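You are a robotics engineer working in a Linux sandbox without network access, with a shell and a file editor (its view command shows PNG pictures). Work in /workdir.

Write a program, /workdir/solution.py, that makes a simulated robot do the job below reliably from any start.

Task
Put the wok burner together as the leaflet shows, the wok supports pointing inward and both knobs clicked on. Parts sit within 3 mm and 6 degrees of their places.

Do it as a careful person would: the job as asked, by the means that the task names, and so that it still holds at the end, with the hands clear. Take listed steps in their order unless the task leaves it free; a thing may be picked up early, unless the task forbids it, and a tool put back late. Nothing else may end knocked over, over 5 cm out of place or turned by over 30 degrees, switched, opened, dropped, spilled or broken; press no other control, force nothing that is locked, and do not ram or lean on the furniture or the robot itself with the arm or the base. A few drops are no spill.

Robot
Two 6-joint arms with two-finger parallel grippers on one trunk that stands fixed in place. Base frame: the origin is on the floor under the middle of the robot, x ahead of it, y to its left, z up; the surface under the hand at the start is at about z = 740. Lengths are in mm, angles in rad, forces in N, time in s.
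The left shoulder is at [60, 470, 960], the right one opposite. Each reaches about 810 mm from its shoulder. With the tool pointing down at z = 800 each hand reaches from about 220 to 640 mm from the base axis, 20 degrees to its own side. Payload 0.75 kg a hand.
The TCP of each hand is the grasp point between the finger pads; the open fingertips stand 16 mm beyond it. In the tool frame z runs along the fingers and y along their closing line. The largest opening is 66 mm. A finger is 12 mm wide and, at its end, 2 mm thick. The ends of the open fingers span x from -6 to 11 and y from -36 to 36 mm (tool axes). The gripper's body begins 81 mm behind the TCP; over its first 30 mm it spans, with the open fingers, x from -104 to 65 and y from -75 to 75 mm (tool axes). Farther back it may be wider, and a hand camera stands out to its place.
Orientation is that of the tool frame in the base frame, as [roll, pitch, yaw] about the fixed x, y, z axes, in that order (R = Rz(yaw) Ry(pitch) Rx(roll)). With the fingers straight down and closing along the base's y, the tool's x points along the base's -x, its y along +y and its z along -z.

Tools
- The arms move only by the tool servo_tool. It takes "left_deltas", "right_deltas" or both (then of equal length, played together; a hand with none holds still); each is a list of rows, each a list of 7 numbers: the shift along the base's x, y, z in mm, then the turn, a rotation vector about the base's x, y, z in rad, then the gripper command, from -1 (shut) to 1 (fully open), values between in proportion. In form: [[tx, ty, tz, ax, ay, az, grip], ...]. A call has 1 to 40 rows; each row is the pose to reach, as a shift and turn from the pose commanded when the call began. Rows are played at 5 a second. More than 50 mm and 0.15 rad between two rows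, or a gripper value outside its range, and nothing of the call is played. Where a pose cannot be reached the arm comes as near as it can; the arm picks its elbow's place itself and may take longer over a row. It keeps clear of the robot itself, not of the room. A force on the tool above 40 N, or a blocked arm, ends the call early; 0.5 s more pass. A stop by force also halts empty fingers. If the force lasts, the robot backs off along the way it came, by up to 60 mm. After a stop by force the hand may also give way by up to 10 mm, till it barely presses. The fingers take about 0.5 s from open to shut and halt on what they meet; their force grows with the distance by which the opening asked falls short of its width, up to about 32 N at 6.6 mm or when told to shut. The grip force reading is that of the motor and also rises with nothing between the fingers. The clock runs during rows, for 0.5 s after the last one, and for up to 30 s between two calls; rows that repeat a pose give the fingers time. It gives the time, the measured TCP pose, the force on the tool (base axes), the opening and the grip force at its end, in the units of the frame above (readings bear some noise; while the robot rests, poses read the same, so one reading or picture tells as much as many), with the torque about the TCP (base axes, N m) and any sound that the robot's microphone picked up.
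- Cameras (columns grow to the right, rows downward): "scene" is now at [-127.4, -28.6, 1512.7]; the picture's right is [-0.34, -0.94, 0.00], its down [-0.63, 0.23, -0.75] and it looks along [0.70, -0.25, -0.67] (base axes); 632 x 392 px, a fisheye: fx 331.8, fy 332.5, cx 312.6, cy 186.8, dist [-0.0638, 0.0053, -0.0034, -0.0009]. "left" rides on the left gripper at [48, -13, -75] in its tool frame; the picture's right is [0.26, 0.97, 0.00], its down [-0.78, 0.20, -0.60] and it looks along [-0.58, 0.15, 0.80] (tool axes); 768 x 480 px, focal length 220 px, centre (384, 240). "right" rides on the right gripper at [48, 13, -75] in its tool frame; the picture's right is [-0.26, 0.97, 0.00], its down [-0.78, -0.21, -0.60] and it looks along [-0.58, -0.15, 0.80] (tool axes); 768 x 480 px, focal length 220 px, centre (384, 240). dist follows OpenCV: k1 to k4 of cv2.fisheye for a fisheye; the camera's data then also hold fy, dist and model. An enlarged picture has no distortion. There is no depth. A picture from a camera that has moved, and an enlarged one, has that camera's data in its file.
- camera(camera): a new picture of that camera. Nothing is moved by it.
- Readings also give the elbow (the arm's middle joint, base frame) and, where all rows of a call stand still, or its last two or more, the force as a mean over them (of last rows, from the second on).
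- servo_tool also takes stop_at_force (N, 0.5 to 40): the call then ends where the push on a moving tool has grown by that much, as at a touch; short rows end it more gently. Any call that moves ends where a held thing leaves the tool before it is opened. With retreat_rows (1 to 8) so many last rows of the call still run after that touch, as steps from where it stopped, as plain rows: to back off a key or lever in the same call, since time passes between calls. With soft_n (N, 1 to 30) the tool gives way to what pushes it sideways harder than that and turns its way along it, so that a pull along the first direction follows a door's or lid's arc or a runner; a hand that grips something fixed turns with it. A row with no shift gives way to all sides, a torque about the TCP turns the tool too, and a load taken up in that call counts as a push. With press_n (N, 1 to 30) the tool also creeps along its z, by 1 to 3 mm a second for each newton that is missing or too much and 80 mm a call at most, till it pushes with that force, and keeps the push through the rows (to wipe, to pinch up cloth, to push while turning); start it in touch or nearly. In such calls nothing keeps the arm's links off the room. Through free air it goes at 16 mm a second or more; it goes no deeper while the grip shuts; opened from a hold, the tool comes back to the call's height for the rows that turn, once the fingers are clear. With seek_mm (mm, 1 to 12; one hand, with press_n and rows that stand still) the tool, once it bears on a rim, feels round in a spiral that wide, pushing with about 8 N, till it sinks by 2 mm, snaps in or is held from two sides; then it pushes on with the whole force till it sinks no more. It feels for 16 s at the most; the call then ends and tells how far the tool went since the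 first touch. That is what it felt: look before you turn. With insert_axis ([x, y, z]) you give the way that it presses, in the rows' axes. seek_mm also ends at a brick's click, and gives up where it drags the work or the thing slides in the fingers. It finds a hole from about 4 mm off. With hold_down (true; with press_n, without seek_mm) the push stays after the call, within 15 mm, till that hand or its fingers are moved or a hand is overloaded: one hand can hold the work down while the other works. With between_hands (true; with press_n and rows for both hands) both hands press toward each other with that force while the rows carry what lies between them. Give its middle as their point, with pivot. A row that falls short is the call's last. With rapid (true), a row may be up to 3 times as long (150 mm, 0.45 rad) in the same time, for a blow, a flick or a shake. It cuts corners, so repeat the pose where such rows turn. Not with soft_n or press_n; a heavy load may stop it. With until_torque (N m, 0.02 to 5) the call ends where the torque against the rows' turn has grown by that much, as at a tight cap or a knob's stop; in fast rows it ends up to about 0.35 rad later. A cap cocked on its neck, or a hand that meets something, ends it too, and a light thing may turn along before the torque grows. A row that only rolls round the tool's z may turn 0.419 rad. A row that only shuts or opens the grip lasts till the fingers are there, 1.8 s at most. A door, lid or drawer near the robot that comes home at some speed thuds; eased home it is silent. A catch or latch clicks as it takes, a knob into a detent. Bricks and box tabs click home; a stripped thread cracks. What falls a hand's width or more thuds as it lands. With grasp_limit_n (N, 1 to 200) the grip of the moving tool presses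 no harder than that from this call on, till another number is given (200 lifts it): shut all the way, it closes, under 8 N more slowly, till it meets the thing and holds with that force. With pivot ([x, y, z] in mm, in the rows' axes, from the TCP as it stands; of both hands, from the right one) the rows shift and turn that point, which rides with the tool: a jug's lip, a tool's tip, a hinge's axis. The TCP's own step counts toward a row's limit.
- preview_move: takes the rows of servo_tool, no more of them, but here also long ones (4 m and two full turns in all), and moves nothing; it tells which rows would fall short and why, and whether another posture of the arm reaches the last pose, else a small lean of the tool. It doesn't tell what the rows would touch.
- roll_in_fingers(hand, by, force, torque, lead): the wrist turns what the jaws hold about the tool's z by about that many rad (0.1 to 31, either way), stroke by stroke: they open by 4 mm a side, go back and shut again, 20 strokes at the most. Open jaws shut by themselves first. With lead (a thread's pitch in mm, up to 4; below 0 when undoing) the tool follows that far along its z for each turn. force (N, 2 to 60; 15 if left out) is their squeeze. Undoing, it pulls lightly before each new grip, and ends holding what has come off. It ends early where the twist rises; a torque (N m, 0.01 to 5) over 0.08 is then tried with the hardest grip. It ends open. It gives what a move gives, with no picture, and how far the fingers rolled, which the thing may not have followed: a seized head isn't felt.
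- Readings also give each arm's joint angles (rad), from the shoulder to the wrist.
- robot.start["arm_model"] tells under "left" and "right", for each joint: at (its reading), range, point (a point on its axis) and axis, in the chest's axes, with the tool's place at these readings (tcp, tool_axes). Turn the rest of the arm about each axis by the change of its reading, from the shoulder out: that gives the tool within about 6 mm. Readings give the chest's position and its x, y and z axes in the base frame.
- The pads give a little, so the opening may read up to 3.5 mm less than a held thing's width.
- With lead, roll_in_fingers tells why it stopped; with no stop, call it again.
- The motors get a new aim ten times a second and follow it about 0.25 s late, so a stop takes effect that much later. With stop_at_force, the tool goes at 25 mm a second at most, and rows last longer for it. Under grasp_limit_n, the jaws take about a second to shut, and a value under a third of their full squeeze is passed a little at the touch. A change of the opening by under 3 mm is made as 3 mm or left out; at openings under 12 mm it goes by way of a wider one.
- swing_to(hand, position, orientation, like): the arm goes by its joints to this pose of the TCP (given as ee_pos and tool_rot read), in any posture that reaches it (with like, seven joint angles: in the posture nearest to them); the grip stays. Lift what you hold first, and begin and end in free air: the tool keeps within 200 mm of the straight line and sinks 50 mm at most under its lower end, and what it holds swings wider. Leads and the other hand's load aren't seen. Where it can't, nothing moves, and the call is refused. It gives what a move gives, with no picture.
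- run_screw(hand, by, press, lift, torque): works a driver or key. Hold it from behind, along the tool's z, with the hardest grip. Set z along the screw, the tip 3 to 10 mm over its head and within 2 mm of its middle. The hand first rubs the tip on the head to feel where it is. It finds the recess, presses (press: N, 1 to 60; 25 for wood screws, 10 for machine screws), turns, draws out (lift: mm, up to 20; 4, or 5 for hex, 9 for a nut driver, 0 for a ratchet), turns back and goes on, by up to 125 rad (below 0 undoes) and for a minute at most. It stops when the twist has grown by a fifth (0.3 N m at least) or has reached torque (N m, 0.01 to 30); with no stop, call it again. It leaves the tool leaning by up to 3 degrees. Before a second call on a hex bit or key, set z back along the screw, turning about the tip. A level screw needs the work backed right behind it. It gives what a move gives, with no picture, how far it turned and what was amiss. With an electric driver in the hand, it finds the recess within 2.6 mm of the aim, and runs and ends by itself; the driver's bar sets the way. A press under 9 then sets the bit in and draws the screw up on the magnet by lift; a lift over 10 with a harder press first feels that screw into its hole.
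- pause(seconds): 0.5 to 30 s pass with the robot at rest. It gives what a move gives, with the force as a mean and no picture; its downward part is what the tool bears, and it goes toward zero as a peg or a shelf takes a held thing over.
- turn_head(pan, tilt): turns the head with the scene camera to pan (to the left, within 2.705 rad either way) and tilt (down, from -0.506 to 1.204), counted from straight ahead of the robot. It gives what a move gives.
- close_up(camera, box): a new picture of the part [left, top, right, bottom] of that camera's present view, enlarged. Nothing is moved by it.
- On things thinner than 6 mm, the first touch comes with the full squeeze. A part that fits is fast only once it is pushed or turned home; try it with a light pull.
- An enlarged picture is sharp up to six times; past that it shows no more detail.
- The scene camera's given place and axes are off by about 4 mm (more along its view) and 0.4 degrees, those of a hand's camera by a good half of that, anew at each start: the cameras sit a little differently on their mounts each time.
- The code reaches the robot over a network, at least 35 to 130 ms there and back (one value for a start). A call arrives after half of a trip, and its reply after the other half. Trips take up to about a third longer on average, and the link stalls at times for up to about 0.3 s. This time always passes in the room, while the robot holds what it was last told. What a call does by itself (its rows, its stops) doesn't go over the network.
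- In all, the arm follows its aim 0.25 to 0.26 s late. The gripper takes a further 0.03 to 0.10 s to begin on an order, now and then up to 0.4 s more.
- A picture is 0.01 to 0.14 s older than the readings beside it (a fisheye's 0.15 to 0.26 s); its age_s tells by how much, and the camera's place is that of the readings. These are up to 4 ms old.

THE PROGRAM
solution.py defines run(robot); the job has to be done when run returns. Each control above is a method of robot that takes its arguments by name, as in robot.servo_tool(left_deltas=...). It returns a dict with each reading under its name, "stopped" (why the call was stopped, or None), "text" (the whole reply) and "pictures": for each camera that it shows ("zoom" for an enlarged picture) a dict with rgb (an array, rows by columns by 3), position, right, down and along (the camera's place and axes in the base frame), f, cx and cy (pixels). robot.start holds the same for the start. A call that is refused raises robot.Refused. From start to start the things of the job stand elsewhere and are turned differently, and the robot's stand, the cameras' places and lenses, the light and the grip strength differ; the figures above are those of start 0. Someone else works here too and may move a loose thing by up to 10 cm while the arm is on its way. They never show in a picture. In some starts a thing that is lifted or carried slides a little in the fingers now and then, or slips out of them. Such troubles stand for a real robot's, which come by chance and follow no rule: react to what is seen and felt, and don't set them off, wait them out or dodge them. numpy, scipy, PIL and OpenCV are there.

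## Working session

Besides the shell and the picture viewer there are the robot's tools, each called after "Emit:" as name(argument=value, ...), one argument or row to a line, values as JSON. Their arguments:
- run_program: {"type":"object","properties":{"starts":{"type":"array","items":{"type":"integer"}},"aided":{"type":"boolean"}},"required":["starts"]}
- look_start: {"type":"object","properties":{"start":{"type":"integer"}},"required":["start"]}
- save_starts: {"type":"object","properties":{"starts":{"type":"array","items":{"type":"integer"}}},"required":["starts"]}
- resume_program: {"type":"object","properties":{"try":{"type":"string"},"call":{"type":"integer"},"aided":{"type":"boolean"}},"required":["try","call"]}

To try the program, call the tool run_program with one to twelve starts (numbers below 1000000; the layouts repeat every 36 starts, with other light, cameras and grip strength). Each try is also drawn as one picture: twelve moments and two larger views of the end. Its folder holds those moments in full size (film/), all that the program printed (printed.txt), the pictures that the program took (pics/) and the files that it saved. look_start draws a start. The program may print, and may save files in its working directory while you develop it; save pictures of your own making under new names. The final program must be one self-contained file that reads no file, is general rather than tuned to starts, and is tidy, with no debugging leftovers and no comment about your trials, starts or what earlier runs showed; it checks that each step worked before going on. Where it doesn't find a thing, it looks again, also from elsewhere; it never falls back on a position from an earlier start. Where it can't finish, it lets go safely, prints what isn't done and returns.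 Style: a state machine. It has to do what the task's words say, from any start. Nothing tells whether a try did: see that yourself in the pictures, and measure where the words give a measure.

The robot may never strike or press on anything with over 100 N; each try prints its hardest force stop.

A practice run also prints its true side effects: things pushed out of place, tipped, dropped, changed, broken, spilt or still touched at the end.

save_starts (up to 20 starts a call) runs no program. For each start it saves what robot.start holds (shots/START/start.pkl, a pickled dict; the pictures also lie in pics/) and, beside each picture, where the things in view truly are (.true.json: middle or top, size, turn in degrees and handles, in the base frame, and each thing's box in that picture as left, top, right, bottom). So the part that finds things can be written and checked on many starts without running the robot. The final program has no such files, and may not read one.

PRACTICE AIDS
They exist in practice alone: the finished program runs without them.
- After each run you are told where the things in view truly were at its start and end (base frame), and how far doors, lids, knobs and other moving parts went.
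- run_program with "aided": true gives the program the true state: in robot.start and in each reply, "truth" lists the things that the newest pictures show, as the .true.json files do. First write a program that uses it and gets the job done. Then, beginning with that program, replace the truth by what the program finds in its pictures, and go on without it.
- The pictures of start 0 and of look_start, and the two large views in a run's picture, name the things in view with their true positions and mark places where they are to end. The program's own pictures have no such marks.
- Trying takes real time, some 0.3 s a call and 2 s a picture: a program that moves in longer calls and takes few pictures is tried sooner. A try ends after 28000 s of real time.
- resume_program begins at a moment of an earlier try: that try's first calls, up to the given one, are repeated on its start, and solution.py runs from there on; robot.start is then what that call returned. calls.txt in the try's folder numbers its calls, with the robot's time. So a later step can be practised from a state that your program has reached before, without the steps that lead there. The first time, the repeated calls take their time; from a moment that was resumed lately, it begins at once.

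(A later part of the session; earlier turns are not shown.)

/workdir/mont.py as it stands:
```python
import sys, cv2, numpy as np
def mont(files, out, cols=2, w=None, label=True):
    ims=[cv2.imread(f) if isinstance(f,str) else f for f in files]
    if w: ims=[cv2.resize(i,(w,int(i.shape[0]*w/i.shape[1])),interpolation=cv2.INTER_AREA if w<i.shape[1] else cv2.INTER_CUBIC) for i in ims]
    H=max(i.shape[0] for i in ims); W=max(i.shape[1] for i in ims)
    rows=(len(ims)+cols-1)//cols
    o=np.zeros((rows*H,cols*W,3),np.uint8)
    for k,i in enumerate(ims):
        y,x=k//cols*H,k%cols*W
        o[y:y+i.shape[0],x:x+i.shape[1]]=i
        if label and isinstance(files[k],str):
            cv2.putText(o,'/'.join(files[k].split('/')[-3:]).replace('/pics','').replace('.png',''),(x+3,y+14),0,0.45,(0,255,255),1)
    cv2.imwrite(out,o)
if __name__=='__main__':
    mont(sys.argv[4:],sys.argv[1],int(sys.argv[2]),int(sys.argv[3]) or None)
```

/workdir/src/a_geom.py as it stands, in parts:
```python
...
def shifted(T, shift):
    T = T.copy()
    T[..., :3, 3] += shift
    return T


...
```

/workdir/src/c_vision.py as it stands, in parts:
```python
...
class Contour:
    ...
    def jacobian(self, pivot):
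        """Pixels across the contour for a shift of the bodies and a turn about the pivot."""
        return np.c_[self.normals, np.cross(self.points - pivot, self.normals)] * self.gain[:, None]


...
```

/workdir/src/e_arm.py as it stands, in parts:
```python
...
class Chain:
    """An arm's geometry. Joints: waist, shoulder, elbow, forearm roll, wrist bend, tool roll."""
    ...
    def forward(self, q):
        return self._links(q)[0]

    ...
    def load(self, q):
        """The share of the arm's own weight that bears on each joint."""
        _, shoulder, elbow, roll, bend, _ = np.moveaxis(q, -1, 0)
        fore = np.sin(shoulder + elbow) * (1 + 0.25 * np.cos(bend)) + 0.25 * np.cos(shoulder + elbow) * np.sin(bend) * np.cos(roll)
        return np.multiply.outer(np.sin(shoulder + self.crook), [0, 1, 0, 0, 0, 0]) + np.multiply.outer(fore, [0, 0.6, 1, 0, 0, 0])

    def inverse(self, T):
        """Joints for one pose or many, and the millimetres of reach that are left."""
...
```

```bash
cd /workdir && sed -n 612,650p runs/025_start13/calls.txt | tr '\n' ';'; echo; grep -n "swing_to" runs/025_start13/calls.txt | tail -40 | tr '\n' ';'; cat runs/025_start13/printed.txt
```

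```text
612 880.4 s swing_to;613 880.5 s close_up;614 880.9 s close_up;615 881.3 s close_up;616 884.0 s servo_tool;617 884.2 s camera;618 887.0 s servo_tool;619 887.9 s swing_to;620 890.4 s servo_tool;621 890.5 s camera;622 895.8 s servo_tool;623 896.6 s swing_to;624 899.7 s servo_tool;625 899.8 s camera;626 903.1 s servo_tool;627 904.0 s swing_to;628 907.0 s servo_tool;629 907.1 s camera;630 910.8 s servo_tool;631 911.6 s swing_to;632 915.9 s servo_tool;633 916.0 s camera;634 920.6 s servo_tool;635 921.5 s swing_to;636 925.9 s servo_tool;637 926.0 s camera;638 931.2 s servo_tool;639 932.1 s swing_to;640 935.7 s servo_tool;641 935.8 s camera;642 941.4 s servo_tool;643 942.3 s swing_to;644 946.1 s servo_tool;645 946.3 s camera;646 951.1 s servo_tool;647 952.0 s swing_to;648 952.1 s close_up;649 952.5 s close_up;650 952.9 s close_up;
619:619 887.9 s swing_to;623:623 896.6 s swing_to;627:627 904.0 s swing_to;631:631 911.6 s swing_to;635:635 921.5 s swing_to;639:639 932.1 s swing_to;643:643 942.3 s swing_to;647:647 952.0 s swing_to;654:654 959.1 s swing_to;658:658 966.9 s swing_to;662:662 974.3 s swing_to;666:666 981.8 s swing_to;670:670 992.1 s swing_to;674:674 1002.4 s swing_to;678:678 1012.5 s swing_to;682:682 1022.2 s swing_to;689:689 1029.7 s swing_to;693:693 1037.7 s swing_to;697:697 1045.2 s swing_to;701:701 1052.7 s swing_to;705:705 1062.8 s swing_to;709:709 1073.3 s swing_to;713:713 1083.6 s swing_to;717:717 1093.6 s swing_to;724:724 1100.8 s swing_to;728:728 1108.7 s swing_to;732:732 1116.2 s swing_to;736:736 1123.8 s swing_to;740:740 1134.0 s swing_to;744:744 1144.3 s swing_to;748:748 1155.0 s swing_to;752:752 1164.8 s swing_to;759:759 1172.3 s swing_to;763:763 1180.3 s swing_to;767:767 1188.0 s swing_to;771:771 1195.6 s swing_to;775:775 1205.8 s swing_to;779:779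 1216.4 s swing_to;783:783 1226.9 s swing_to;787:787 1236.3 s swing_to;not done: 1 x black knob
```

```bash
cd /workdir && sed -n 545,580p runs/025_start13/calls.txt | tr '\n' ';'
```

```text
545 790.6 s servo_tool;546 791.9 s servo_tool;547 793.1 s servo_tool;548 794.3 s servo_tool;549 795.5 s servo_tool;550 796.7 s servo_tool;551 796.8 s close_up;552 798.6 s servo_tool;553 798.8 s close_up;554 800.0 s servo_tool;555 800.1 s close_up;556 801.1 s servo_tool;557 801.2 s close_up;558 803.1 s servo_tool;559 804.3 s servo_tool;560 805.5 s servo_tool;561 806.8 s servo_tool;562 807.0 s close_up;563 808.5 s servo_tool;564 810.6 s servo_tool;565 810.7 s camera;566 811.0 s close_up;567 812.6 s servo_tool;568 814.8 s servo_tool;569 815.8 s servo_tool;570 817.0 s servo_tool;571 818.6 s servo_tool;572 820.0 s servo_tool;573 821.7 s servo_tool;574 822.7 s servo_tool;575 824.5 s servo_tool;576 829.3 s servo_tool;577 830.1 s swing_to;578 830.3 s camera;579 835.7 s servo_tool;580 835.8 s close_up;
```

```bash
cd /workdir && sed -n 580,612p runs/025_start13/calls.txt | tr '\n' ';'
```

```text
580 835.8 s close_up;581 837.8 s servo_tool;582 837.9 s close_up;583 839.4 s servo_tool;584 840.5 s servo_tool;585 841.3 s servo_tool;586 842.7 s servo_tool;587 844.6 s servo_tool;588 846.0 s servo_tool;589 846.1 s close_up;590 848.1 s servo_tool;591 853.5 s servo_tool;592 853.7 s camera;593 854.1 s close_up;594 856.5 s servo_tool;595 856.6 s close_up;596 857.8 s servo_tool;597 858.0 s close_up;598 859.2 s servo_tool;599 859.3 s close_up;600 860.9 s servo_tool;601 862.1 s servo_tool;602 863.4 s servo_tool;603 864.6 s servo_tool;604 864.7 s close_up;605 867.0 s servo_tool;606 867.8 s swing_to;607 870.0 s servo_tool;608 870.9 s swing_to;609 872.3 s servo_tool;610 874.3 s servo_tool;611 879.5 s servo_tool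;612 880.4 s swing_to;
```

```bash
cd /workdir && cp solution.py /tmp/sol_keep.py && cat > solution.py <<'E'
def run(robot):
    def t(tag, r):
        print('-----', tag)
        print('\n'.join(l for l in r['text'].splitlines() if not l.startswith(('right', 'chest', 'head'))))
    t('start', robot.start)
    t('preview shut', robot.preview_move(left_deltas=[[0,0,0,0,0,0,-1]]))
    t('preview open', robot.preview_move(left_deltas=[[0,0,0,0,0,0,0.15]]))
    t('shut', robot.servo_tool(left_deltas=[[0,0,0,0,0,0,-1]]*3))
    t('open', robot.servo_tool(left_deltas=[[0,0,0,0,0,0,0.15]]*3))
    t('open again', robot.servo_tool(left_deltas=[[0,0,0,0,0,0,0.15]]*3))
    t('up', robot.servo_tool(left_deltas=[[0,0,5*k,0,0,0,0.15] for k in range(1,9)]))
E
```

```text
(no output)
```

Emit:
resume_program(
  try="025_start13",
  call=603,
)

```text
start 13: the program ran to its end; ended at 871 s after 6 calls; force stops 0; side effects: none; picture: runs/026_start13/film.png
truly, at the start (base frame, mm): enamel drip pan middle [641.0, -319.0, 749.0], turned -104.0 degrees; burner head middle [480.0, 120.0, 767.0], turned -81.0 degrees; small flame cap middle [496.0, -307.0, 752.0], turned 115.0 degrees; small flame cap middle [422.0, -411.0, 752.0], turned 37.0 degrees; small flame cap middle [482.0, -550.0, 752.0], turned -163.0 degrees; small flame cap middle [530.0, -455.0, 752.0], turned -141.0 degrees; small flame cap middle [406.0, -339.0, 752.0], turned -67.0 degrees; small flame cap middle [389.0, -530.0, 752.0], turned 156.0 degrees; large flame cap middle [417.0, -273.0, 752.0], turned 90.0 degrees; wind ring middle [649.0, 122.0, 770.0], turned -176.0 degrees; wok support middle [606.0, -496.0, 757.0], turned -26.0 degrees; wok support middle [735.0, -556.0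, 757.0], turned 88.0 degrees; wok support middle [452.0, 356.0, 757.0], turned -111.0 degrees; wok support middle [367.0, 114.0, 757.0], turned 96.0 degrees; red valve knob middle [590.0, 363.0, 751.0], turned -31.0 degrees; black valve knob middle [475.0, 235.0, 751.0], turned -102.0 degrees
truly, at the end (base frame, mm): enamel drip pan middle [556.0, -94.0, 773.0], turned -74.0 degrees; burner head middle [556.0, -95.0, 794.0], turned -152.0 degrees; small flame cap middle [596.0, -73.0, 818.0], turned 33.0 degrees; small flame cap middle [555.0, -141.0, 818.0], turned 6.0 degrees; small flame cap middle [557.0, -50.0, 818.0], turned -159.0 degrees; small flame cap middle [595.0, -119.0, 818.0], turned -134.0 degrees; small flame cap middle [517.0, -71.0, 818.0], turned -127.0 degrees; large flame cap middle [556.0, -96.0, 818.0], turned 34.0 degrees; wind ring middle [557.0, -95.0, 794.0], turned 131.0 degrees; wok support middle [628.0, -168.0, 827.0], turned -45.0 degrees; wok support middle [628.0, -22.0, 827.0], turned 45.0 degrees; wok support middle [484.0, -168.0, 827.0], turned -135.0 degrees; wok support middle [483.0, -22.0, 827.0], turned 135.0 degrees; red valve knob middle [432.0, -61.0, 782.0], turned -26.0 degrees; black valve knob middle [432.0, -129.0, 783.0], turned -42.0 degrees; burner frame middle [540.0, -95.0, 785.0], turned -90.0 degrees
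----- start
t: 864.6
left_ee_pos: [422.5, -131.3, 802.3]
left_tool_rot: [3.086, 0.682, 2.033]
left_force: [-6.7, 11.2, 6.0]
left_torque: [-0.39, -0.32, -0.03]
left_finger_gap: 30.9
left_finger_force: 31.8
left_joint angles: [1.03, 1.068, 0.0, 0.827, -0.014, 0.564, -0.049]
left_elbow: [210.2, 220.1, 1052.1]
left joints allow a turn about the tool's z of: [2.967, -2.967]
----- preview shut
every row is in reach
----- preview open
every row is in reach
----- shut
t: 866.0
left_ee_pos: [422.5, -131.3, 801.8]
left_tool_rot: [3.086, 0.682, 2.033]
left_force: [-5.3, 10.6, 6.2]
left_mean force: [-5.55, 10.87, 6.28]
left_torque: [-0.42, -0.31, -0.01]
left_finger_gap: 30.9
left_finger_force: 31.9
left_joint angles: [1.03, 1.068, 0.0, 0.826, -0.014, 0.564, -0.049]
left_elbow: [210.2, 220.1, 1052.1]
left joints allow a turn about the tool's z of: [2.967, -2.967]
----- open
t: 867.9
left_ee_pos: [422.4, -131.4, 802.0]
left_tool_rot: [3.086, 0.682, 2.033]
left_force: [-2.5, 4.2, -0.2]
left_mean force: [-3.02, 4.45, -0.34]
left_torque: [-0.2, -0.19, -0.01]
left_finger_gap: 38.1
left_finger_force: 0.1
left_joint angles: [1.03, 1.068, 0.0, 0.826, -0.014, 0.564, -0.049]
left_elbow: [210.2, 220.1, 1052.1]
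left hand out of reach, approached as far as the arm can: row 1 (row 1: the arm can't take that pose from this posture; short by 0.0 mm and 0.052 rad)
left joints allow a turn about the tool's z of: [2.967, -3.142]
----- open again
t: 869.1
left_ee_pos: [422.4, -131.5, 802.0]
left_tool_rot: [3.086, 0.682, 2.033]
left_force: [-1.0, 4.0, -0.7]
left_mean force: [-2.6, 4.35, -0.47]
left_torque: [-0.22, -0.22, -0.04]
left_finger_gap: 38.1
left_finger_force: 0.1
left_joint angles: [1.03, 1.068, 0.0, 0.826, -0.014, 0.564, -0.049]
left_elbow: [210.2, 220.1, 1052.1]
left joints allow a turn about the tool's z of: [2.967, -3.142]
----- up
t: 871.3
left_ee_pos: [414.2, -121.9, 792.5]
left_tool_rot: [3.088, 0.651, 2.035]
left_force: [7.5, -11.8, -9.0]
left_torque: [-0.29, -0.16, 0.01]
left_finger_gap: 38.1
left_finger_force: 0.0
left_joint angles: [1.033, 1.042, 0.0, 0.902, -0.017, 0.546, -0.044]
left_elbow: [208.1, 222.2, 1060.1]
left joints allow a turn about the tool's z of: [2.967, -2.967]
```

```bash
cd /workdir && cp /tmp/sol_keep.py solution.py && cat > an18.py <<'E'
import pickle, numpy as np, sys, glob, collections
np.set_printoptions(precision=1, suppress=True, linewidth=200)
G=collections.defaultdict(list)
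for f in glob.glob('runs/02[45]_*/log.pkl'):
    M=pickle.load(open(f,'rb'))['moves']
    for i,m in enumerate(M):
        G[tuple(m['by'][:3])].append((m['end']-m['aim'])*1e3)
for k,v in sorted(G.items()):
    v=np.array(v); print(k,len(v),'mean',v.mean(0),'sd',v.std(0),'max',np.abs(v).max(0))
E
python3 an18.py; cat > an19.py <<'E'
import pickle, numpy as np, sys
sys.path.insert(0,'/workdir')
import solution as S
np.set_printoptions(precision=3, suppress=True, linewidth=200)
st=pickle.load(open('shots/13/start.pkl','rb'))
ch=S.Chain(st,'left')
q=np.array([-1.034,1.05,0.815,0.011,0.559,0.045])
cur=np.array([-1.034,1.054,0.834,0.018,0.561,0.04])
T=ch.forward(cur)
step=ch.jacobian(cur,T[:3,3]+[0,0,-15])[:3].T@(-S.UP*1.5)/S.STIFFNESS
print(step); c=q+3*step; print(c, ch.forward(c)[:3,3]); print(ch.inverse(S.shifted(ch.forward(c),S.UP*40))[0])
m=np.array([-1.03, 1.068, 0.826, 0.014, 0.564, 0.049]); print(ch.forward(m)[:3,3], ch.inverse(S.shifted(ch.forward(m),S.UP*40))[0])
m2=np.array([-1.033, 1.042, 0.902, 0.017, 0.546, 0.044]); print(ch.forward(m2)[:3,3])
E
python3 an19.py
```

```text
('follow', 'glide', 'check_depth') 29 mean [ 0.5  2.  -4.9 -1.3  3.1  0.1] sd [1.7 4.9 7.8 4.7 6.3 6.5] max [ 4.1 14.3 29.1 15.6 26.2 24.9]
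('follow', 'glide', 'descend') 558 mean [-0.1  0.6  0.4  0.1 -0.3  0. ] sd [1.7 2.7 3.7 4.  4.3 5.3] max [ 6.  18.6 16.9 18.2 12.9 40.5]
('follow', 'glide', 'grip') 551 mean [-0.1  3.1 -0.7 -0.   0.2  0. ] sd [1.5 2.9 3.9 3.6 3.9 4.6] max [10.4 12.8 18.6 13.3 11.5 17.5]
('follow', 'glide', 'let_go') 278 mean [-0.   1.1 -1.2 -0.4  1.2  0.7] sd [1.6 3.3 5.7 3.5 4.5 3.9] max [ 6.4 11.4 31.8 10.3 19.  12.5]
('follow', 'glide', 'press') 27 mean [-0.8  1.4 -2.   0.4  2.3 -0.7] sd [1.8 3.  5.3 3.1 4.5 4.1] max [ 4.4  6.4 13.1  6.6 11.3 10.3]
('follow', 'glide', 'set_down') 31 mean [ 0.7  0.6 -1.4  1.   0.8  1.8] sd [2.  2.8 5.  6.  4.5 5.9] max [10.3  7.6 15.1 27.6 16.3 18.1]
('follow', 'park', 'finish') 8 mean [-1.9  2.9  0.4 -0.4  0.7  1.5] sd [3.8 5.4 5.8 2.9 2.5 6.7] max [ 6.  10.1 12.   5.6  4.3 10.6]
('follow', 'park', 'survey') 15 mean [ 1.5  4.5 -1.9 -1.2  1.1  0.7] sd [7.4 3.8 1.9 3.1 2.7 7.6] max [19.2 10.6  5.9  5.8  8.2 15.6]
('follow', 'park', 'take_stock') 266 mean [ 0.2  4.6 -1.7  0.2  1.  -0.3] sd [6.2 3.6 3.2 3.  3.6 6.5] max [24.8 13.5 14.2  9.6 13.9 25.6]
('follow', 'park', 'travel') 54 mean [-1.8  4.2 -1.3  1.1  1.4 -1. ] sd [5.6 3.9 2.9 2.5 2.9 6.8] max [13.1 12.   8.6  6.   8.7 17.5]
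('follow', 'travel', 'approach') 286 mean [ 0.1 -0.1  0.4  0.  -0.6  0.3] sd [2.2 2.9 4.7 3.9 4.4 5. ] max [ 8.   9.5 15.4 12.7 12.5 14.5]
('follow', 'travel', 'calibrate') 64 mean [ 0.3  0.7 -0.3 -0.8  0.   1.5] sd [2.  3.1 5.1 2.6 4.2 3.4] max [ 6.1 10.  17.4  6.8 10.7 10.5]
('follow', 'travel', 'carry') 496 mean [-0.1  1.   0.3  0.   0.1 -0.1] sd [1.8 3.9 5.7 3.2 4.5 4. ] max [ 6.4 42.8 65.9 12.8 35.5 14.2]
('follow', 'travel', 'look_around') 41 mean [-0.9 -3.6  8.1  0.6 -4.8 -0.4] sd [ 1.5  6.8 14.3  2.6  9.   2. ] max [ 3.5 23.1 55.3  4.5 35.   5.7]
('follow', 'travel', 'revisit') 2 mean [-1.7  0.2  0.5  2.3 -0.5 -3.1] sd [0.2 1.9 0.2 0.3 0.6 0.6] max [1.9 2.1 0.7 2.6 1.1 3.6]
('follow', 'travel', 'set_down') 68 mean [-0.1  2.3  0.6 -0.4 -0.2  1.8] sd [2.3 7.4 7.1 3.5 5.5 6.3] max [12.1 47.3 26.  13.9 25.1 31.7]
('nudge', 'aim_at', 'enter') 99 mean [-0.1 -1.1  0.1  0.1  0.3 -0.3] sd [1.5 2.7 5.2 3.4 4.9 3.8] max [ 6.   7.6 18.2 11.3 20.1 11.4]
('nudge', 'aim_at', 'lower') 611 mean [-0.1 -1.9 -0.6  0.2  1.6  0.1] sd [1.3 4.3 4.4 3.7 5.4 4.2] max [ 5.  26.3 20.2 19.4 30.  29.1]
('nudge', 'centre', 'run') 28 mean [ 0.1 -0.7  0.2  1.3 -1.   1.3] sd [1.1 3.  6.  2.9 5.8 4. ] max [ 2.3  8.8 15.2  6.1 12.   8.9]
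('nudge', 'descend', 'run') 216 mean [ 0.1  0.4  0.   0.2 -0.2  0.3] sd [1.6 2.6 3.8 3.4 4.3 7.4] max [ 5.1 19.1 13.6 10.3 13.  50. ]
('nudge', 'line_up', 'run') 366 mean [-0.3  0.4  0.5 -0.1 -0.3 -1.1] sd [2.1 4.2 5.5 4.1 5.6 5.3] max [11.1 31.5 17.  38.4 29.8 36. ]
('nudge', 'press', 'run') 81 mean [ 0.1 -0.5  0.2  0.1 -0.2 -0.1] sd [1.6 2.8 4.1 4.1 3.8 4.2] max [ 5.9  8.8 11.8 10.8 12.2 13.3]
('nudge', 'set_down', 'run') 31 mean [ 0.7 -7.5  0.2  1.7  2.6  0.2] sd [ 2.2  5.2  3.5 10.2  5.4  6.9] max [ 9.9 22.3  7.3 39.4 20.1 27.7]
('nudge', 'true_up', 'run') 25 mean [ 0.3 -1.1  0.6  0.2 -1.3  0.3] sd [1.3 2.8 5.3 3.2 4.6 3.1] max [ 4.3  7.8 17.3  8.8 13.3  7.5]
[ 0.     0.009  0.002 -0.     0.005  0.   ]
[-1.034  1.076  0.822  0.01   0.575  0.045] [ 418.979 -130.822  796.565]
[-1.034  1.012  0.812  0.009  0.649  0.046]
[ 422.76  -130.98   802.278] [-1.03   1.005  0.813  0.013  0.64   0.051]
[ 414.712 -121.076  791.772]
```

```bash
cd /workdir && cat > solution.py <<'E'
def run(robot):
    def t(tag, r):
        print(tag, r['t'], r['left_ee_pos'], r['left_joint angles'], r['left_force'], r['left_finger_gap'], [l for l in r['text'].splitlines() if not l.startswith(('right', 'chest', 'head', 'left_', 't:', 'left joints'))])
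    t('start', robot.start)
    t('open', robot.servo_tool(left_deltas=[[0,0,0,0,0,0,0.15]]*3))
    for k in range(8):
        t('up', robot.servo_tool(left_deltas=[[0,0,5*k,0,0,0,0.15] for k in range(1,3)]))
E
```

```text
(no output)
```

Emit:
resume_program(
  try="025_start13",
  call=603,
)

```text
start 13: the program ran to its end; ended at 875 s after 9 calls; force stops 0; side effects: none; picture: runs/027_start13/film.png
truly, at the start (base frame, mm): enamel drip pan middle [641.0, -319.0, 749.0], turned -104.0 degrees; burner head middle [480.0, 120.0, 767.0], turned -81.0 degrees; small flame cap middle [496.0, -307.0, 752.0], turned 115.0 degrees; small flame cap middle [422.0, -411.0, 752.0], turned 37.0 degrees; small flame cap middle [482.0, -550.0, 752.0], turned -163.0 degrees; small flame cap middle [530.0, -455.0, 752.0], turned -141.0 degrees; small flame cap middle [406.0, -339.0, 752.0], turned -67.0 degrees; small flame cap middle [389.0, -530.0, 752.0], turned 156.0 degrees; large flame cap middle [417.0, -273.0, 752.0], turned 90.0 degrees; wind ring middle [649.0, 122.0, 770.0], turned -176.0 degrees; wok support middle [606.0, -496.0, 757.0], turned -26.0 degrees; wok support middle [735.0, -556.0, 757.0], turned 88.0 degrees; wok support middle [452.0, 356.0, 757.0], turned -111.0 degrees; wok support middle [367.0, 114.0, 757.0], turned 96.0 degrees; red valve knob middle [590.0, 363.0, 751.0], turned -31.0 degrees; black valve knob middle [475.0, 235.0, 751.0], turned -102.0 degrees
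truly, at the end (base frame, mm): enamel drip pan middle [556.0, -94.0, 773.0], turned -74.0 degrees; burner head middle [556.0, -95.0, 794.0], turned -152.0 degrees; small flame cap middle [596.0, -73.0, 818.0], turned 33.0 degrees; small flame cap middle [555.0, -141.0, 818.0], turned 6.0 degrees; small flame cap middle [557.0, -50.0, 818.0], turned -159.0 degrees; small flame cap middle [517.0, -71.0, 818.0], turned -127.0 degrees; small flame cap middle [515.0, -118.0, 818.0], turned 134.0 degrees; wind ring middle [557.0, -95.0, 794.0], turned 131.0 degrees; wok support middle [628.0, -168.0, 827.0], turned -45.0 degrees; wok support middle [628.0, -22.0, 827.0], turned 45.0 degrees; wok support middle [484.0, -168.0, 827.0], turned -135.0 degrees; wok support middle [483.0, -22.0, 827.0], turned 135.0 degrees; red valve knob middle [432.0, -61.0, 782.0], turned -26.0 degrees; black valve knob middle [432.0, -129.0, 783.0], turned -42.0 degrees; burner frame middle [540.0, -95.0, 785.0], turned -90.0 degrees
start 864.6 [422.5, -131.3, 802.3] [1.03, 1.068, 0.0, 0.827, -0.014, 0.564, -0.049] [-6.7, 11.2, 6.0] 30.9 []
open 866.4 [422.4, -131.4, 802.3] [1.03, 1.068, 0.0, 0.826, -0.014, 0.564, -0.049] [-3.1, 5.3, -0.3] 38.1 ["left hand out of reach, approached as far as the arm can: row 1 (row 1: the arm can't take that pose from this posture; short by 0.0 mm and 0.052 rad)"]
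up 867.5 [419.1, -127.1, 787.5] [1.031, 1.063, 0.0, 0.892, -0.019, 0.494, -0.044] [13.5, -20.4, -0.2] 38.1 []
up 868.5 [418.1, -125.8, 787.4] [1.031, 1.061, 0.0, 0.894, -0.017, 0.506, -0.045] [11.2, -19.0, -5.1] 38.1 []
up 869.5 [415.9, -122.7, 787.5] [1.033, 1.051, 0.0, 0.902, -0.017, 0.524, -0.045] [13.4, -21.1, -7.4] 38.1 []
up 870.5 [415.3, -121.8, 794.7] [1.033, 1.037, 0.0, 0.904, -0.017, 0.545, -0.045] [9.5, -16.4, -8.2] 38.1 []
up 871.5 [414.6, -120.8, 801.4] [1.033, 1.023, 0.0, 0.904, -0.016, 0.565, -0.045] [3.8, -5.1, -8.2] 38.1 []
up 872.5 [414.2, -121.0, 811.1] [1.033, 1.009, 0.0, 0.899, -0.016, 0.588, -0.045] [0.5, -0.1, -8.2] 38.1 []
up 873.5 [414.7, -122.1, 821.6] [1.033, 0.997, 0.0, 0.888, -0.016, 0.611, -0.045] [1.3, -1.7, -8.4] 38.1 []
up 874.6 [414.8, -122.7, 830.9] [1.033, 0.986, 0.0, 0.874, -0.016, 0.635, -0.047] [1.0, -1.1, -7.1] 38.1 []
```

```bash
cd /workdir && cp /tmp/sol_keep.py solution.py && awk '/== wind ring/{f=1} f' runs/025_start3/trace.txt | cut -c1-200 | head -60; awk '/== wind ring/{f=1} f' runs/025_start17/trace.txt | grep -v sighting | cut -c1-200 | head -70
```

```text
== wind ring left [592.9 216.4] seat 0 spot None lean 25.00 cost 1.89
look 0.79 [-2.3  1.5  0. ] [ 1.4  0.6 43.8] [ 26.8  -7.   15.  -56.8   6.3  45.9] #86
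look 0.81 [-0.  0. -0.] [ 0.2  1.2 27.4] [ 26.6  -6.8  14.5 -56.5   6.6  45.4] #87
at grasp [ 0.7 -0.1  1.4]
  hold 0.81 gap 2.00 [ 1.   0.4 -0.8] [ 0.7 -0.7  0.3] #88
carry cost 0.32
  assembly 0.80 [ 28.3 -10.2  12.1 -54.1   7.   49.5] #89
  assembly 0.69 [ 27.8 -10.2  12.  -53.4   7.9  48.2]
  hold 0.85 gap 2.00 [ 0.   0.1 -0.2] [ 0.1 -0.   0. ] #90
line up [ 1.   0.1 30.3] tilt 0.33 turn 0.00
  searched 0.46 0.71
  assembly 0.71 [ 31.8 -11.7 -40.6 -56.2  38.3  69.8]
  hold 0.71 gap 2.00 [-0.1  0.1  0.1] [ 0.   0.1 -0. ] #91
line up [ 2.8 -7.9 33. ] tilt 1.20 turn 0.00
  assembly 0.58 [ 31.3 -11.8 -40.7 -56.1  38.3  70.4]
  hold 0.71 gap 2.00 [ 2.1 -2.   1.6] [-0.9  0.5  1.7] #92
line up [ 2.2 -7.2 21.2] tilt 2.45 turn 0.00
  assembly 0.53 [ 30.5 -12.7 -41.6 -56.8  37.8  70. ]
  hold 0.69 gap 2.00 [-0.2 -0.2  0.5] [-0.4  0.1 -0.1] #93
line up [ 1.6 -7.5 22. ] tilt 2.13 turn 0.00
  searched 0.50 0.54
  assembly 0.50 [ 29.9 -13.3 -42.  -57.4  37.7  71.4]
  hold 0.74 gap 2.00 [ 0.3 -0.8  1.4] [-1.1 -0.1  0.1] #94
line up [ 0.8 -6.9 23.5] tilt 2.74 turn 0.00
  searched 0.47 0.51
  assembly 0.47 [ 29.1 -14.3 -43.1 -58.3  37.5  72.4]
  hold 0.74 gap 2.00 [-0.2 -0.1  0.4] [-0.3  0.1 -0.1] #95
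line up [-0.5 -6.6 23.9] tilt 2.13 turn 0.00
lower 3 [-0.7 -7.5 22.8]
lower 3 [-0.9 -7.1 22.5]
  searched 0.43 0.50
  assembly 0.43 [ 29.1 -15.1 -43.6 -58.6  37.7  73. ]
  hold 0.70 gap 2.00 [ 0.4 -0.  -0.3] [0.6 0.3 0.5] #96
lowered [-0.6 -7.2 22.9] tilt 1.60
  searched 0.44 0.50
  assembly 0.44 [ 29.5 -15.9 -44.4 -58.1  37.1  73.6]
  hold 0.63 gap 2.00 [-0.2  0.6 -0.7] [ 0.5 -0.1 -0.2] #97
line up [-0.4 -7.9 23.4] tilt 1.38 turn 0.00
  searched 0.45 0.48
  assembly 0.45 [ 27.8 -15.8 -44.2 -58.   36.4  75.3]
  hold 0.75 gap 2.00 [ 0.5 -0.8  0.7] [-1.  -0.4  0.1] #98
line up [-1.2 -6.4 24.5] tilt 2.57 turn 0.00
  searched 0.44 0.54
  assembly 0.44 [ 27.5 -15.8 -44.5 -58.9  36.6  76.7]
  hold 0.73 gap 2.00 [ 0.2 -0.3  0.6] [-0.3 -0.   0.1] #99
line up [-2.1 -5.9 23.7] tilt 1.69 turn 0.00
  searched 0.45 0.48
  assembly 0.45 [ 26.9 -16.3 -45.1 -59.2  37.   78.1]
  hold 0.75 gap 2.00 [ 0.1 -0.3  0.4] [-0.3 -0.1  0. ] #100
line up [-2.6 -5.6 24.1] tilt 1.84 turn 0.00
  searched 0.45 0.52
  assembly 0.45 [ 26.  -16.6 -45.2 -59.1  37.7  78.9]
  hold 0.70 gap 2.20 [ 0.3 -0.3  0.3] [-0.2  0.1  0.2] #101
line up [-3.3 -5.3 24. ] tilt 1.48 turn 0.00
!! stops so far: 1, the hardest at 40 N stopped in row 4 (left hand): the force on the tool passed its limit at 40 N (the readings are from after the stop); the commanded pose is now the measured one
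BLOCKED line_up stopped in row 4 (left hand): the force on the tool passed its limit at 40 N (the readings are from after the stop); the commanded pose is now the measured one
carry cost 1.13
!! stops so far: 1, the hardest at 40 N
!! stops so far: 1, the hardest at 40 N
  searched 0.37 0.46
== wind ring left [483.  107.4] seat None spot [306.9  55.5] lean 10.00 cost 2.01
  searched 0.47 0.57
look 0.00 [0. 0. 0.] [ 1.9 -1.4 44.8] [ 43.1  34.3 -72.9 -35.   95.4  18.4] #87
LOST
== wind ring left [482.9 107.4] seat None spot [306.9  55.5] lean 10.00 cost 3.01
  searched 0.49 0.57
look 0.00 [0. 0. 0.] [-0.5 -2.3 44.7] [ 43.1  34.3 -72.9 -35.   95.4  18.4] #91
LOST
== wind ring left [483.  107.4] seat None spot [306.9  55.5] lean 10.00 cost 4.01
  searched 0.46 0.57
look 0.00 [0. 0. 0.] [ 1.5 -1.4 44.6] [ 43.1  34.3 -72.9 -35.   95.4  18.4] #95
LOST
== wind ring left [483.  107.4] seat None spot [306.9  55.5] lean 10.00 cost 5.01
look 0.51 [-0.1  3.9  0. ] [-3.6 -5.1 43.6] [ 39.2  37.7 -71.7 -34.2  95.9  18.3] #99
look 0.51 [-0.1  0.   0. ] [ 0.3 -1.8 29.2] [ 37.3  39.7 -76.5 -30.9  96.7  16.8] #100
at grasp [ 0.2 -1.2 -0.7]
  hold 0.85 gap 2.00 [ 0.6  1.6 -3.7] [ 1.  -1.1 -0.5] #101
  hold 0.92 gap 2.00 [ 0.1 -0.  -0.1] [ 0.  -0.1  0. ] #102
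set down [-0.3  0.  -0.7]
roll call [52.3 57.9 50.8 69.4 68.3 57.5 57.3 95. ]
== wind ring right [306.9  55.5] seat 0 spot None lean 10.00 cost 0.00
look 0.79 [ 0.6  3.6 -0. ] [-0.2 -4.6 44. ] [-28.4  15.8 -29.   16.9  36.   13.3] #103
look 0.81 [ 0.  0. -0.] [ 0.8  1.1 30.2] [-28.6  15.6 -29.3  16.9  36.7  13.4] #104
at grasp [ 0.4 -0.7 -1.4]
  hold 0.61 gap 2.00 [ 1.1 -1.6 -1.8] [-0.3 -1.4  0.7] #105
carry cost 0.00
  assembly 0.90 [-21.6  14.9 -34.8  19.   37.   18.4] #106
  assembly 0.84 [-19.5  18.  -37.7  13.4  38.5  23.7]
  hold 0.82 gap 2.00 [ 0.4  0.4 -1. ] [-0.  -0.1 -0.3] #107
line up [-1.5  4.2 30.3] tilt 0.26 turn 0.00
  assembly 0.89 [-19.8  18.  -37.2  13.   38.6  23.6]
  hold 0.88 gap 2.00 [ 0.  0. -0.] [ 0.  -0.1  0. ] #108
line up [ 1.1  0.3 14. ] tilt 0.18 turn 0.00
lower 3 [-1.7  1.   3.3]
lower -3.00 [-0.7  1.1 -0.5]
  assembly 0.86 [-20.   16.7 -36.3  13.5  39.   23.4]
  hold 0.85 gap 1.70 [-0.4 -0.2  0.7] [0.1 0.5 0.1] #109
lowered [-0.7  1.   0.5] tilt 0.73
  assembly 0.91 [-20.1  17.3 -36.8  14.4  39.3  22.6]
  hold 0.87 gap 1.70 [-0.   0.2  0.2] [ 0.1  0.1 -0.1] #110
centre [-0.7  0.7  0.3] 0.00
  assembly 0.92 [-19.9  17.3 -37.2  15.   40.1  22.6]
  assembly 0.88 [-19.8  17.3 -37.2  15.4  40.1  22.6]
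placed 0.95 [-1.   0.1  0.6] [ 0.1 -0.   0. ] #111
roll call [40.9 64.5 52.6 76.4 62.6 63.8 95. ]
== wok support right [ 341.1 -436.8] seat 0 spot None lean 20.00 cost 1.77
recognise 0.95 0.95 [0. 0. 1.] 0.68
look 0.94 [-2.  -1.6 -0. ] [-0.1  2.2 44.3] [-19.   18.  -38.4  17.5  42.   20.4] #112
look 0.91 [ 0. -0. -0.] [-1.8  0.3 27.8] [-18.9  16.8 -37.6  19.9  43.1  19.1] #113
at grasp [ 0.1 -0.6  1.1]
  hold 0.89 gap 29.10 [ 0.6 -0.5 -0.6] [ 0.6  0.2 -1.6] #114
carry cost 0.00
  assembly 0.79 [-21.8  15.7 -38.9  20.5  41.3  19. ] #115
  assembly 0.74 [-22.4  15.5 -38.8  21.7  41.6  18.3]
  hold 0.79 gap 29.10 [ 0.2 -0.1 -0.1] [-0.1 -0.3 -0. ] #116
line up [ 0.5 -1.4 37.9] tilt 0.41 turn 0.19
  assembly 0.74 [-22.9  15.7 -38.6  22.3  41.3  18. ]
  hold 0.74 gap 29.10 [ 0.3 -0.  -0.2] [-0.1 -0.4  0.3] #117
line up [ 1.5  0.1 21.3] tilt 0.52 turn 0.60
lower 15 [-1.8  0.6 12.9]
lower 3.11 [-1.1 -0.1  5.2]
lower -3.00 [-0.6  0.3  0.6]
  assembly 0.77 [-22.7  15.6 -38.5  22.5  41.4  18. ]
  hold 0.74 gap 29.10 [-0.   0.  -0.1] [ 0.2 -0.1 -0.1] #118
lowered [-0.1  0.1  0.5] tilt 0.18
  assembly 0.73 [-22.4  15.5 -39.   22.6  40.8  17.4]
  assembly 0.69 [-22.7  15.8 -38.7  23.2  41.1  16.6]
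placed 0.85 [-0.3  0.1  1.3] [ 0.2 -0.3  0.1] #119
roll call [38.  52.3 76.5 61.6 63.6 95. ]
== wok support left [658.4 283.3] seat 1 spot None lean 20.00 cost 1.14
```

```bash
cd /workdir && python3 mont.py v/a.png 2 760 runs/025_start3/v/089_*.jpg runs/025_start3/v/090_*.jpg runs/025_start3/v/091_*.jpg runs/025_start3/v/092_*.jpg runs/025_start17/v/087_*.jpg runs/025_start17/v/100_*.jpg
```

```text
(no output)
```

View /workdir/v/a.png

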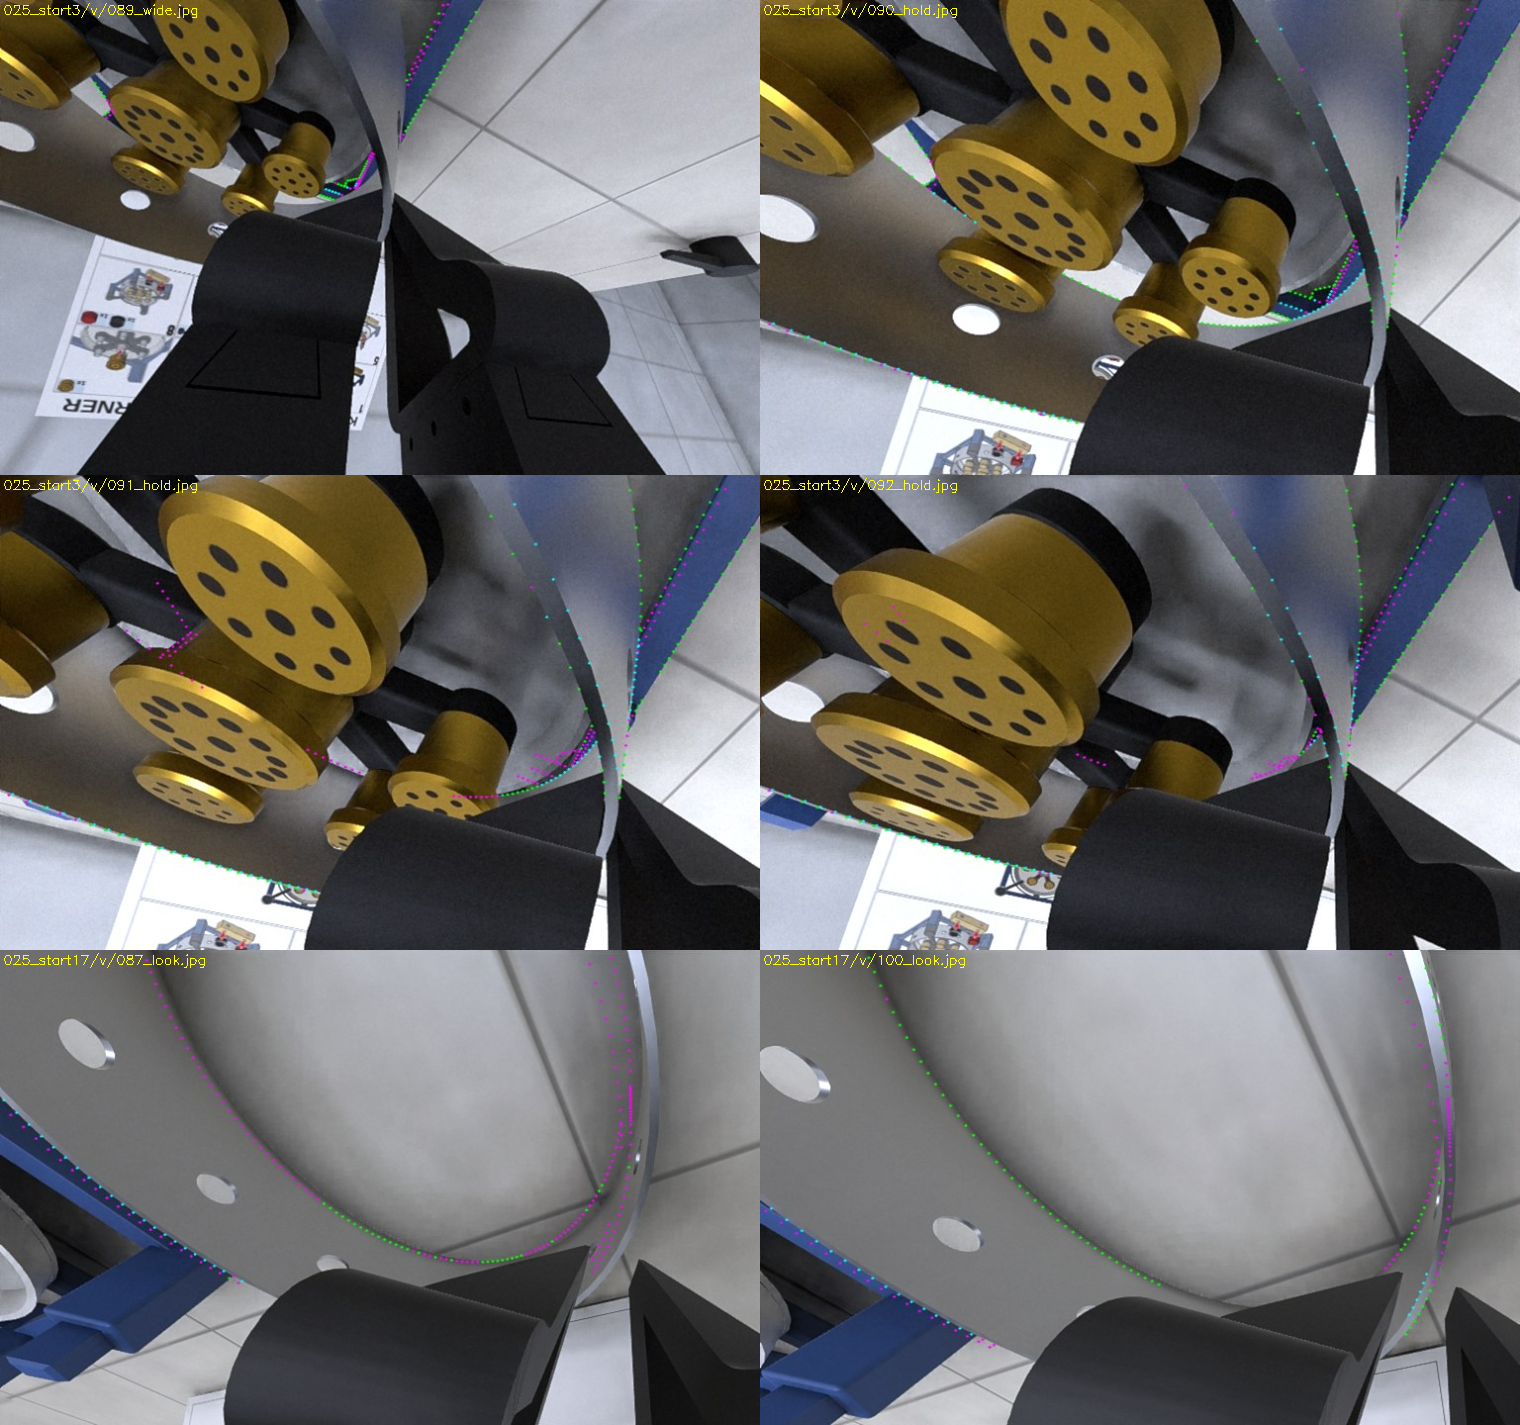

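```bash
cd /workdir && cat fitlib.py | head -50; ls an1[3-6].py; head -40 an16.py; grep -h -A3 -E "^== (wind ring|drip pan)" runs/0{1[6-9],2[0-5]}_*/trace.txt | grep -B2 -A1 "^look 0.00" | cut -c1-110 | head -60
```

```text
from dev import *
def fit0(views,bodies,pivot,sig,reaches,screens=(),creases=False,M=None):
    M=np.eye(4) if M is None else M
    for reach in reaches:
        cs=[Contour(v,[(s,M@T) for s,T in bodies],screens,creases and reach<8).search(reach) for v in views]
        pv=apply(M,pivot); J=np.vstack([c.jacobian(pv) for c in cs]); O=np.vstack([c.offsets for c in cs]); W=np.vstack([c.merits for c in cs])
        P=np.diag(1/np.array(sig)**2); x0=np.r_[pv-pivot,rotvec(M)]; x=np.zeros(6)
        for width in np.geomspace(reach*.7,max(reach*.2,0.8),6):
            o,w=agreement(O,W,J@x,width); w=w/max(width/3,1)**2/4
            x=np.linalg.solve(J.T@(J*w[:,None])+P,J.T@(w*o)-P@x0)
        M=twist(pv,x[:3],x[3:])@M
    o,w=agreement(O,W,J@x,1.5)
    return M,w.mean() if len(w) else 0,len(w)
def bundle(make,par,free,obs,iters=4,reach=4,creases=False,sig=1.0):
    """obs: list of [views,T,screens]; optimises shape parameters and per-observation poses."""
    from scipy.spatial import cKDTree
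    par=dict(par)
    for it in range(iters):
        sh=make(**par); alt=[make(**{**par,k:par[k]+0.02}) for k in free]
        H=np.eye(len(free))/sig**2; g=np.zeros(len(free)); tot=[]
        for ob in obs:
            views,T,scr=ob[:3]
            M,q,n=fit0(views,[(sh,T)],T[:3,3],[20]*3+[.3]*3,[reach,3],scr,creases); T=ob[1]=M@T; tot.append(q)
            A=[];Wt=[];Oo=[]
            for v in views:
                c=Contour(v,[(sh,T)],scr,creases).search(reach)
                if len(c.points)<5: continue
                o,w=agreement(c.offsets,c.merits,np.zeros(len(c.points)),max(1,reach/3))
                D=[]
                for a in alt:
                    P,Tn,*_=a.outline(apply(inv(T),v.eye)); P=apply(T,P); d,i=cKDTree(P).query(c.points)
                    D.append(np.where(d<0.1,((P[i]-c.points)*c.normals).sum(1),0)*c.gain/0.02)
                A.append(np.c_[np.array(D).T,c.jacobian(T[:3,3])]);Wt.append(w);Oo.append(o)
            if not A: continue
            A=np.vstack(A);w=np.concatenate(Wt);o=np.concatenate(Oo)
            N=A.T@(A*w[:,None]); b=A.T@(w*o); k=len(free)
            S=np.linalg.inv(N[k:,k:]+np.diag([1e-3]*3+[1]*3))
            H+=N[:k,:k]-N[:k,k:]@S@N[k:,:k]; g+=b[:k]-N[:k,k:]@S@b[k:]
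        d=np.linalg.solve(H,g)
        for k,x in zip(free,d): par[k]+=x
        print(it,'q %.3f'%np.mean(tot),{k:round(float(par[k]),2) for k in free},flush=True)
    print('sd',dict(zip(free,np.sqrt(np.diag(np.linalg.inv(H))).round(2).tolist())))
    return par
an13.py
an14.py
an15.py
an16.py
from dev import *
s=pickle.load(open('shots/5/start.pkl','rb'))
class R: start=s
arms={k:Arm(R,k) for k in SIDES}
for run in ('021_start9','021_start1','021_start5','020_start9','020_start0'):
    L=pickle.load(open(f'runs/{run}/log.pkl','rb'))['moves']
    L=[m for m in L if 'lower' in m['by'][1:2] and m['burden'][0]==0.1]
    m=L[0]; a=arms[m['side']]; q=m['end']; T=a.chain.forward(q); p=apply(T,PINCH)-UP*12
    J=a.chain.jacobian(q,p)[:3]; C=J@np.diag(1/STIFFNESS)@J.T
    rad=unit((p-a.chain.shoulder)*[1,1,0]); B=np.array([rad,np.cross(UP,rad),UP])
    dq=np.linalg.solve(a.chain.jacobian(q,p),[0,0,-9,0,0,0])
    print(run,m['side'],q,'F for 9mm (rad,tan,z)',B@np.linalg.solve(C,[0,0,-9.]),'disp for 4N',B@C@[0,0,-4.],'dq',dq*1e3,'k',1/np.diag(B@C@B.T))
    if run.startswith('021'):
        for m in L[:9]: print('    moved',(m['end']-m['start'])*1e3,'short',(m['aim']-m['end'])*1e3,'lat',B@J@(m['end']-m['aim']))
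== drip pan right [ 574.7 -538.7] seat 0 spot None lean 21.56 cost 0.20
  searched 0.08 0.10
look 0.00 [0. 0. 0.] [ 2.2 16.4 41.1] [ -5.8  16.8 -31.8  39.7  18.1   7.4] #16
LOST
--
== drip pan right [ 480.3 -324.1] seat 0 spot None lean 21.56 cost 0.16
  searched 0.15 0.14
look 0.00 [0. 0. 0.] [  4.5 -15.2  41.6] [-36.7 -31.9  39.8  84.8 -41.2 -53.9] #9
LOST
--
== wind ring left [540.6 150.4] seat 0 spot None lean 40.00 cost 4.18
  searched 0.47 0.52
look 0.00 [0. 0. 0.] [-0.4  0.8 42.1] [ 33.4  -5.7   3.8 -44.1  65.    3.4] #114
LOST
--
== wind ring left [483.  107.4] seat None spot [306.9  55.5] lean 10.00 cost 2.01
  searched 0.47 0.57
look 0.00 [0. 0. 0.] [ 1.9 -1.4 44.8] [ 43.1  34.3 -72.9 -35.   95.4  18.4] #87
LOST
--
== wind ring left [482.9 107.4] seat None spot [306.9  55.5] lean 10.00 cost 3.01
  searched 0.49 0.57
look 0.00 [0. 0. 0.] [-0.5 -2.3 44.7] [ 43.1  34.3 -72.9 -35.   95.4  18.4] #91
LOST
--
== wind ring left [483.  107.4] seat None spot [306.9  55.5] lean 10.00 cost 4.01
  searched 0.46 0.57
look 0.00 [0. 0. 0.] [ 1.5 -1.4 44.6] [ 43.1  34.3 -72.9 -35.   95.4  18.4] #95
LOST
```

```bash
cd /workdir && cat dev.py; grep -l "'fits'" an*.py; cat an12.py | head -40
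```

```text
import glob, pickle, json, time, sys
for f in sorted(glob.glob('/workdir/src/[a-y]_*.py')): exec(compile(open(f).read(),f,'exec'))
from mont import mont
np.set_printoptions(precision=2,suppress=True,linewidth=200)
def loadpic(f):
    d=json.load(open(f.replace('.png','.json'))); d['rgb']=cv2.imread(f)[:,:,::-1].copy(); return d
def guess_white(rgb):
    a=rgb[::4,::4].reshape(-1,3).astype(float)+1
    m=(a[:,2]/a[:,0]>0.6)&(a[:,2]/a[:,0]<1.15)&(a.sum(1)>180)
    return np.median(a[m],0)
def mkview(p): 
    v=View(p,guess_white(p['rgb'][:p['rgb'].shape[0]//2])); v.rgb=p['rgb']; return v
def draw(view,bodies,screens=(),k=1,creases=True,crop=None,reach=None):
    im=np.clip(view.image*170,0,255).astype(np.uint8)[:,:,::-1].copy()
    o=np.zeros(2)
    if crop is not None: im=im[crop[1]:crop[3],crop[0]:crop[2]]; o=np.array(crop[:2])
    im=cv2.resize(im,None,fx=k,fy=k,interpolation=cv2.INTER_CUBIC)
    c=Contour(view,bodies,screens,creases)
    ok=np.ones(len(c.points))
    if reach: c.search(reach); ok=agreement(c.offsets,c.merits,np.zeros(len(ok)),1.5)[1]
    for p,r,w in zip(c.pixels,c.rims,ok):
        q=((p-o+0.5)*k-0.5)*16
        cv2.circle(im,(int(q[0]),int(q[1])),12,((0,255,0) if r else (255,255,0)) if w>0.3 else (255,0,255),-1,cv2.LINE_AA,4)
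    return im
def loadlog(run):
    L=pickle.load(open(f'/workdir/runs/{run}/log.pkl','rb'))
    for l in L:
        if 'pic' in l: l['pic']['rgb']=cv2.imdecode(l['pic']['rgb'],1)
    return L
NAMES={'enamel drip pan':PAN,'burner head':HEAD,'small flame cap':SMALL_CAP,'large flame cap':LARGE_CAP,'wind ring':RING,'wok support':SUPPORT,'red valve knob':RED_KNOB,'black valve knob':BLACK_KNOB}
def truething(t):
    T=upright(t['centre'][0],t['centre'][1],740,math.radians(t['yaw'])); k=NAMES[t['name']]
    return Thing(k,T@pose((24.5,0,0)) if k is SUPPORT else T)
def truths(st):
    out={}
    for c in ('scene','left','right'):
        d=json.load(open(f'/workdir/shots/{st}/pics/000_{c}.true.json'))
        for t in (d if isinstance(d,list) else d['things']): out[t['name'],tuple(t['centre'])]=t
    return list(out.values())
KINDS={k.name:k for k in (FRAME,LEAFLET,*STEPS)}
def shp(n): return KINDS[n].shape if isinstance(n,str) else finger_shape(n,1.0)
def loadfits(run):
    L=pickle.load(open(f'/workdir/runs/{run}/log.pkl','rb')); idx={}
    for f in glob.glob(f'/workdir/runs/{run}/pics/*.json'):
        d=json.load(open(f)); idx[tuple(d['position']),d['f'],d['cx'],d['cy']]=f[:-4]+'png'
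    for l in L['fits']:
        m=l['meta'][0]; l['file']=idx.get((tuple(m['position']),m['f'],m['cx'],m['cy'])); l['run']=run
    return L
def fitview(l):
    v=View(loadpic(l['file']),l['meta'][1]); v.image/=np.clip(np.percentile(v.image[::6,::6].mean(2),85),0.45,1.1); v.pose=l['pose']
    return v,[(shp(n),T) for n,T in l['bodies']],[(shp(n),T) for n,T in l['screens']]
an9.py
from dev import *
np.set_printoptions(precision=1, suppress=True, linewidth=200)
s=pickle.load(open('shots/0/start.pkl','rb'))
class R: start=s
arms={k:Arm(R,k) for k in SIDES}
D=[]
for run in sys.argv[1:]:
    for m in pickle.load(open(f'runs/{run}/log.pkl','rb'))['moves']:
        by=m['by']
        if not ('line_up' in by or 'descend' in by or 'travel' in by or 'park' in by or 'let_go' in by): continue
        a=arms[m['side']]; a.burden=m['burden']; a.trim=np.zeros(6)
        res=(m['cmd']-m['end'])-a.lag(m['end'],m['way'])   # actual lag beyond the model
        D.append(dict(run=run,side=m['side'],res=res,way=m['way'],moved=m['end']-m['start'],load=a.chain.load(m['end']),by=by,w=m['burden'][0],short=m['aim']-m['end'],q=m['end']))
if __name__=='__main__':
  for run in sys.argv[1:]:
    for side in SIDES:
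        d=[x for x in D if x['run']==run and x['side']==side]
        if len(d)<20: continue
        out=''
        for j in range(6):
            for w in (-1,1):
                r=np.array([x['res'][j] for x in d if x['way'][j]==w and x['moved'][j]*w>0.002])*1e3
                out+=' %5.1f(%3.1f)'%(np.median(r),1.48*np.median(abs(r-np.median(r))))
            out+=' |'
        print(run[4:].ljust(7),side[0],out)
```

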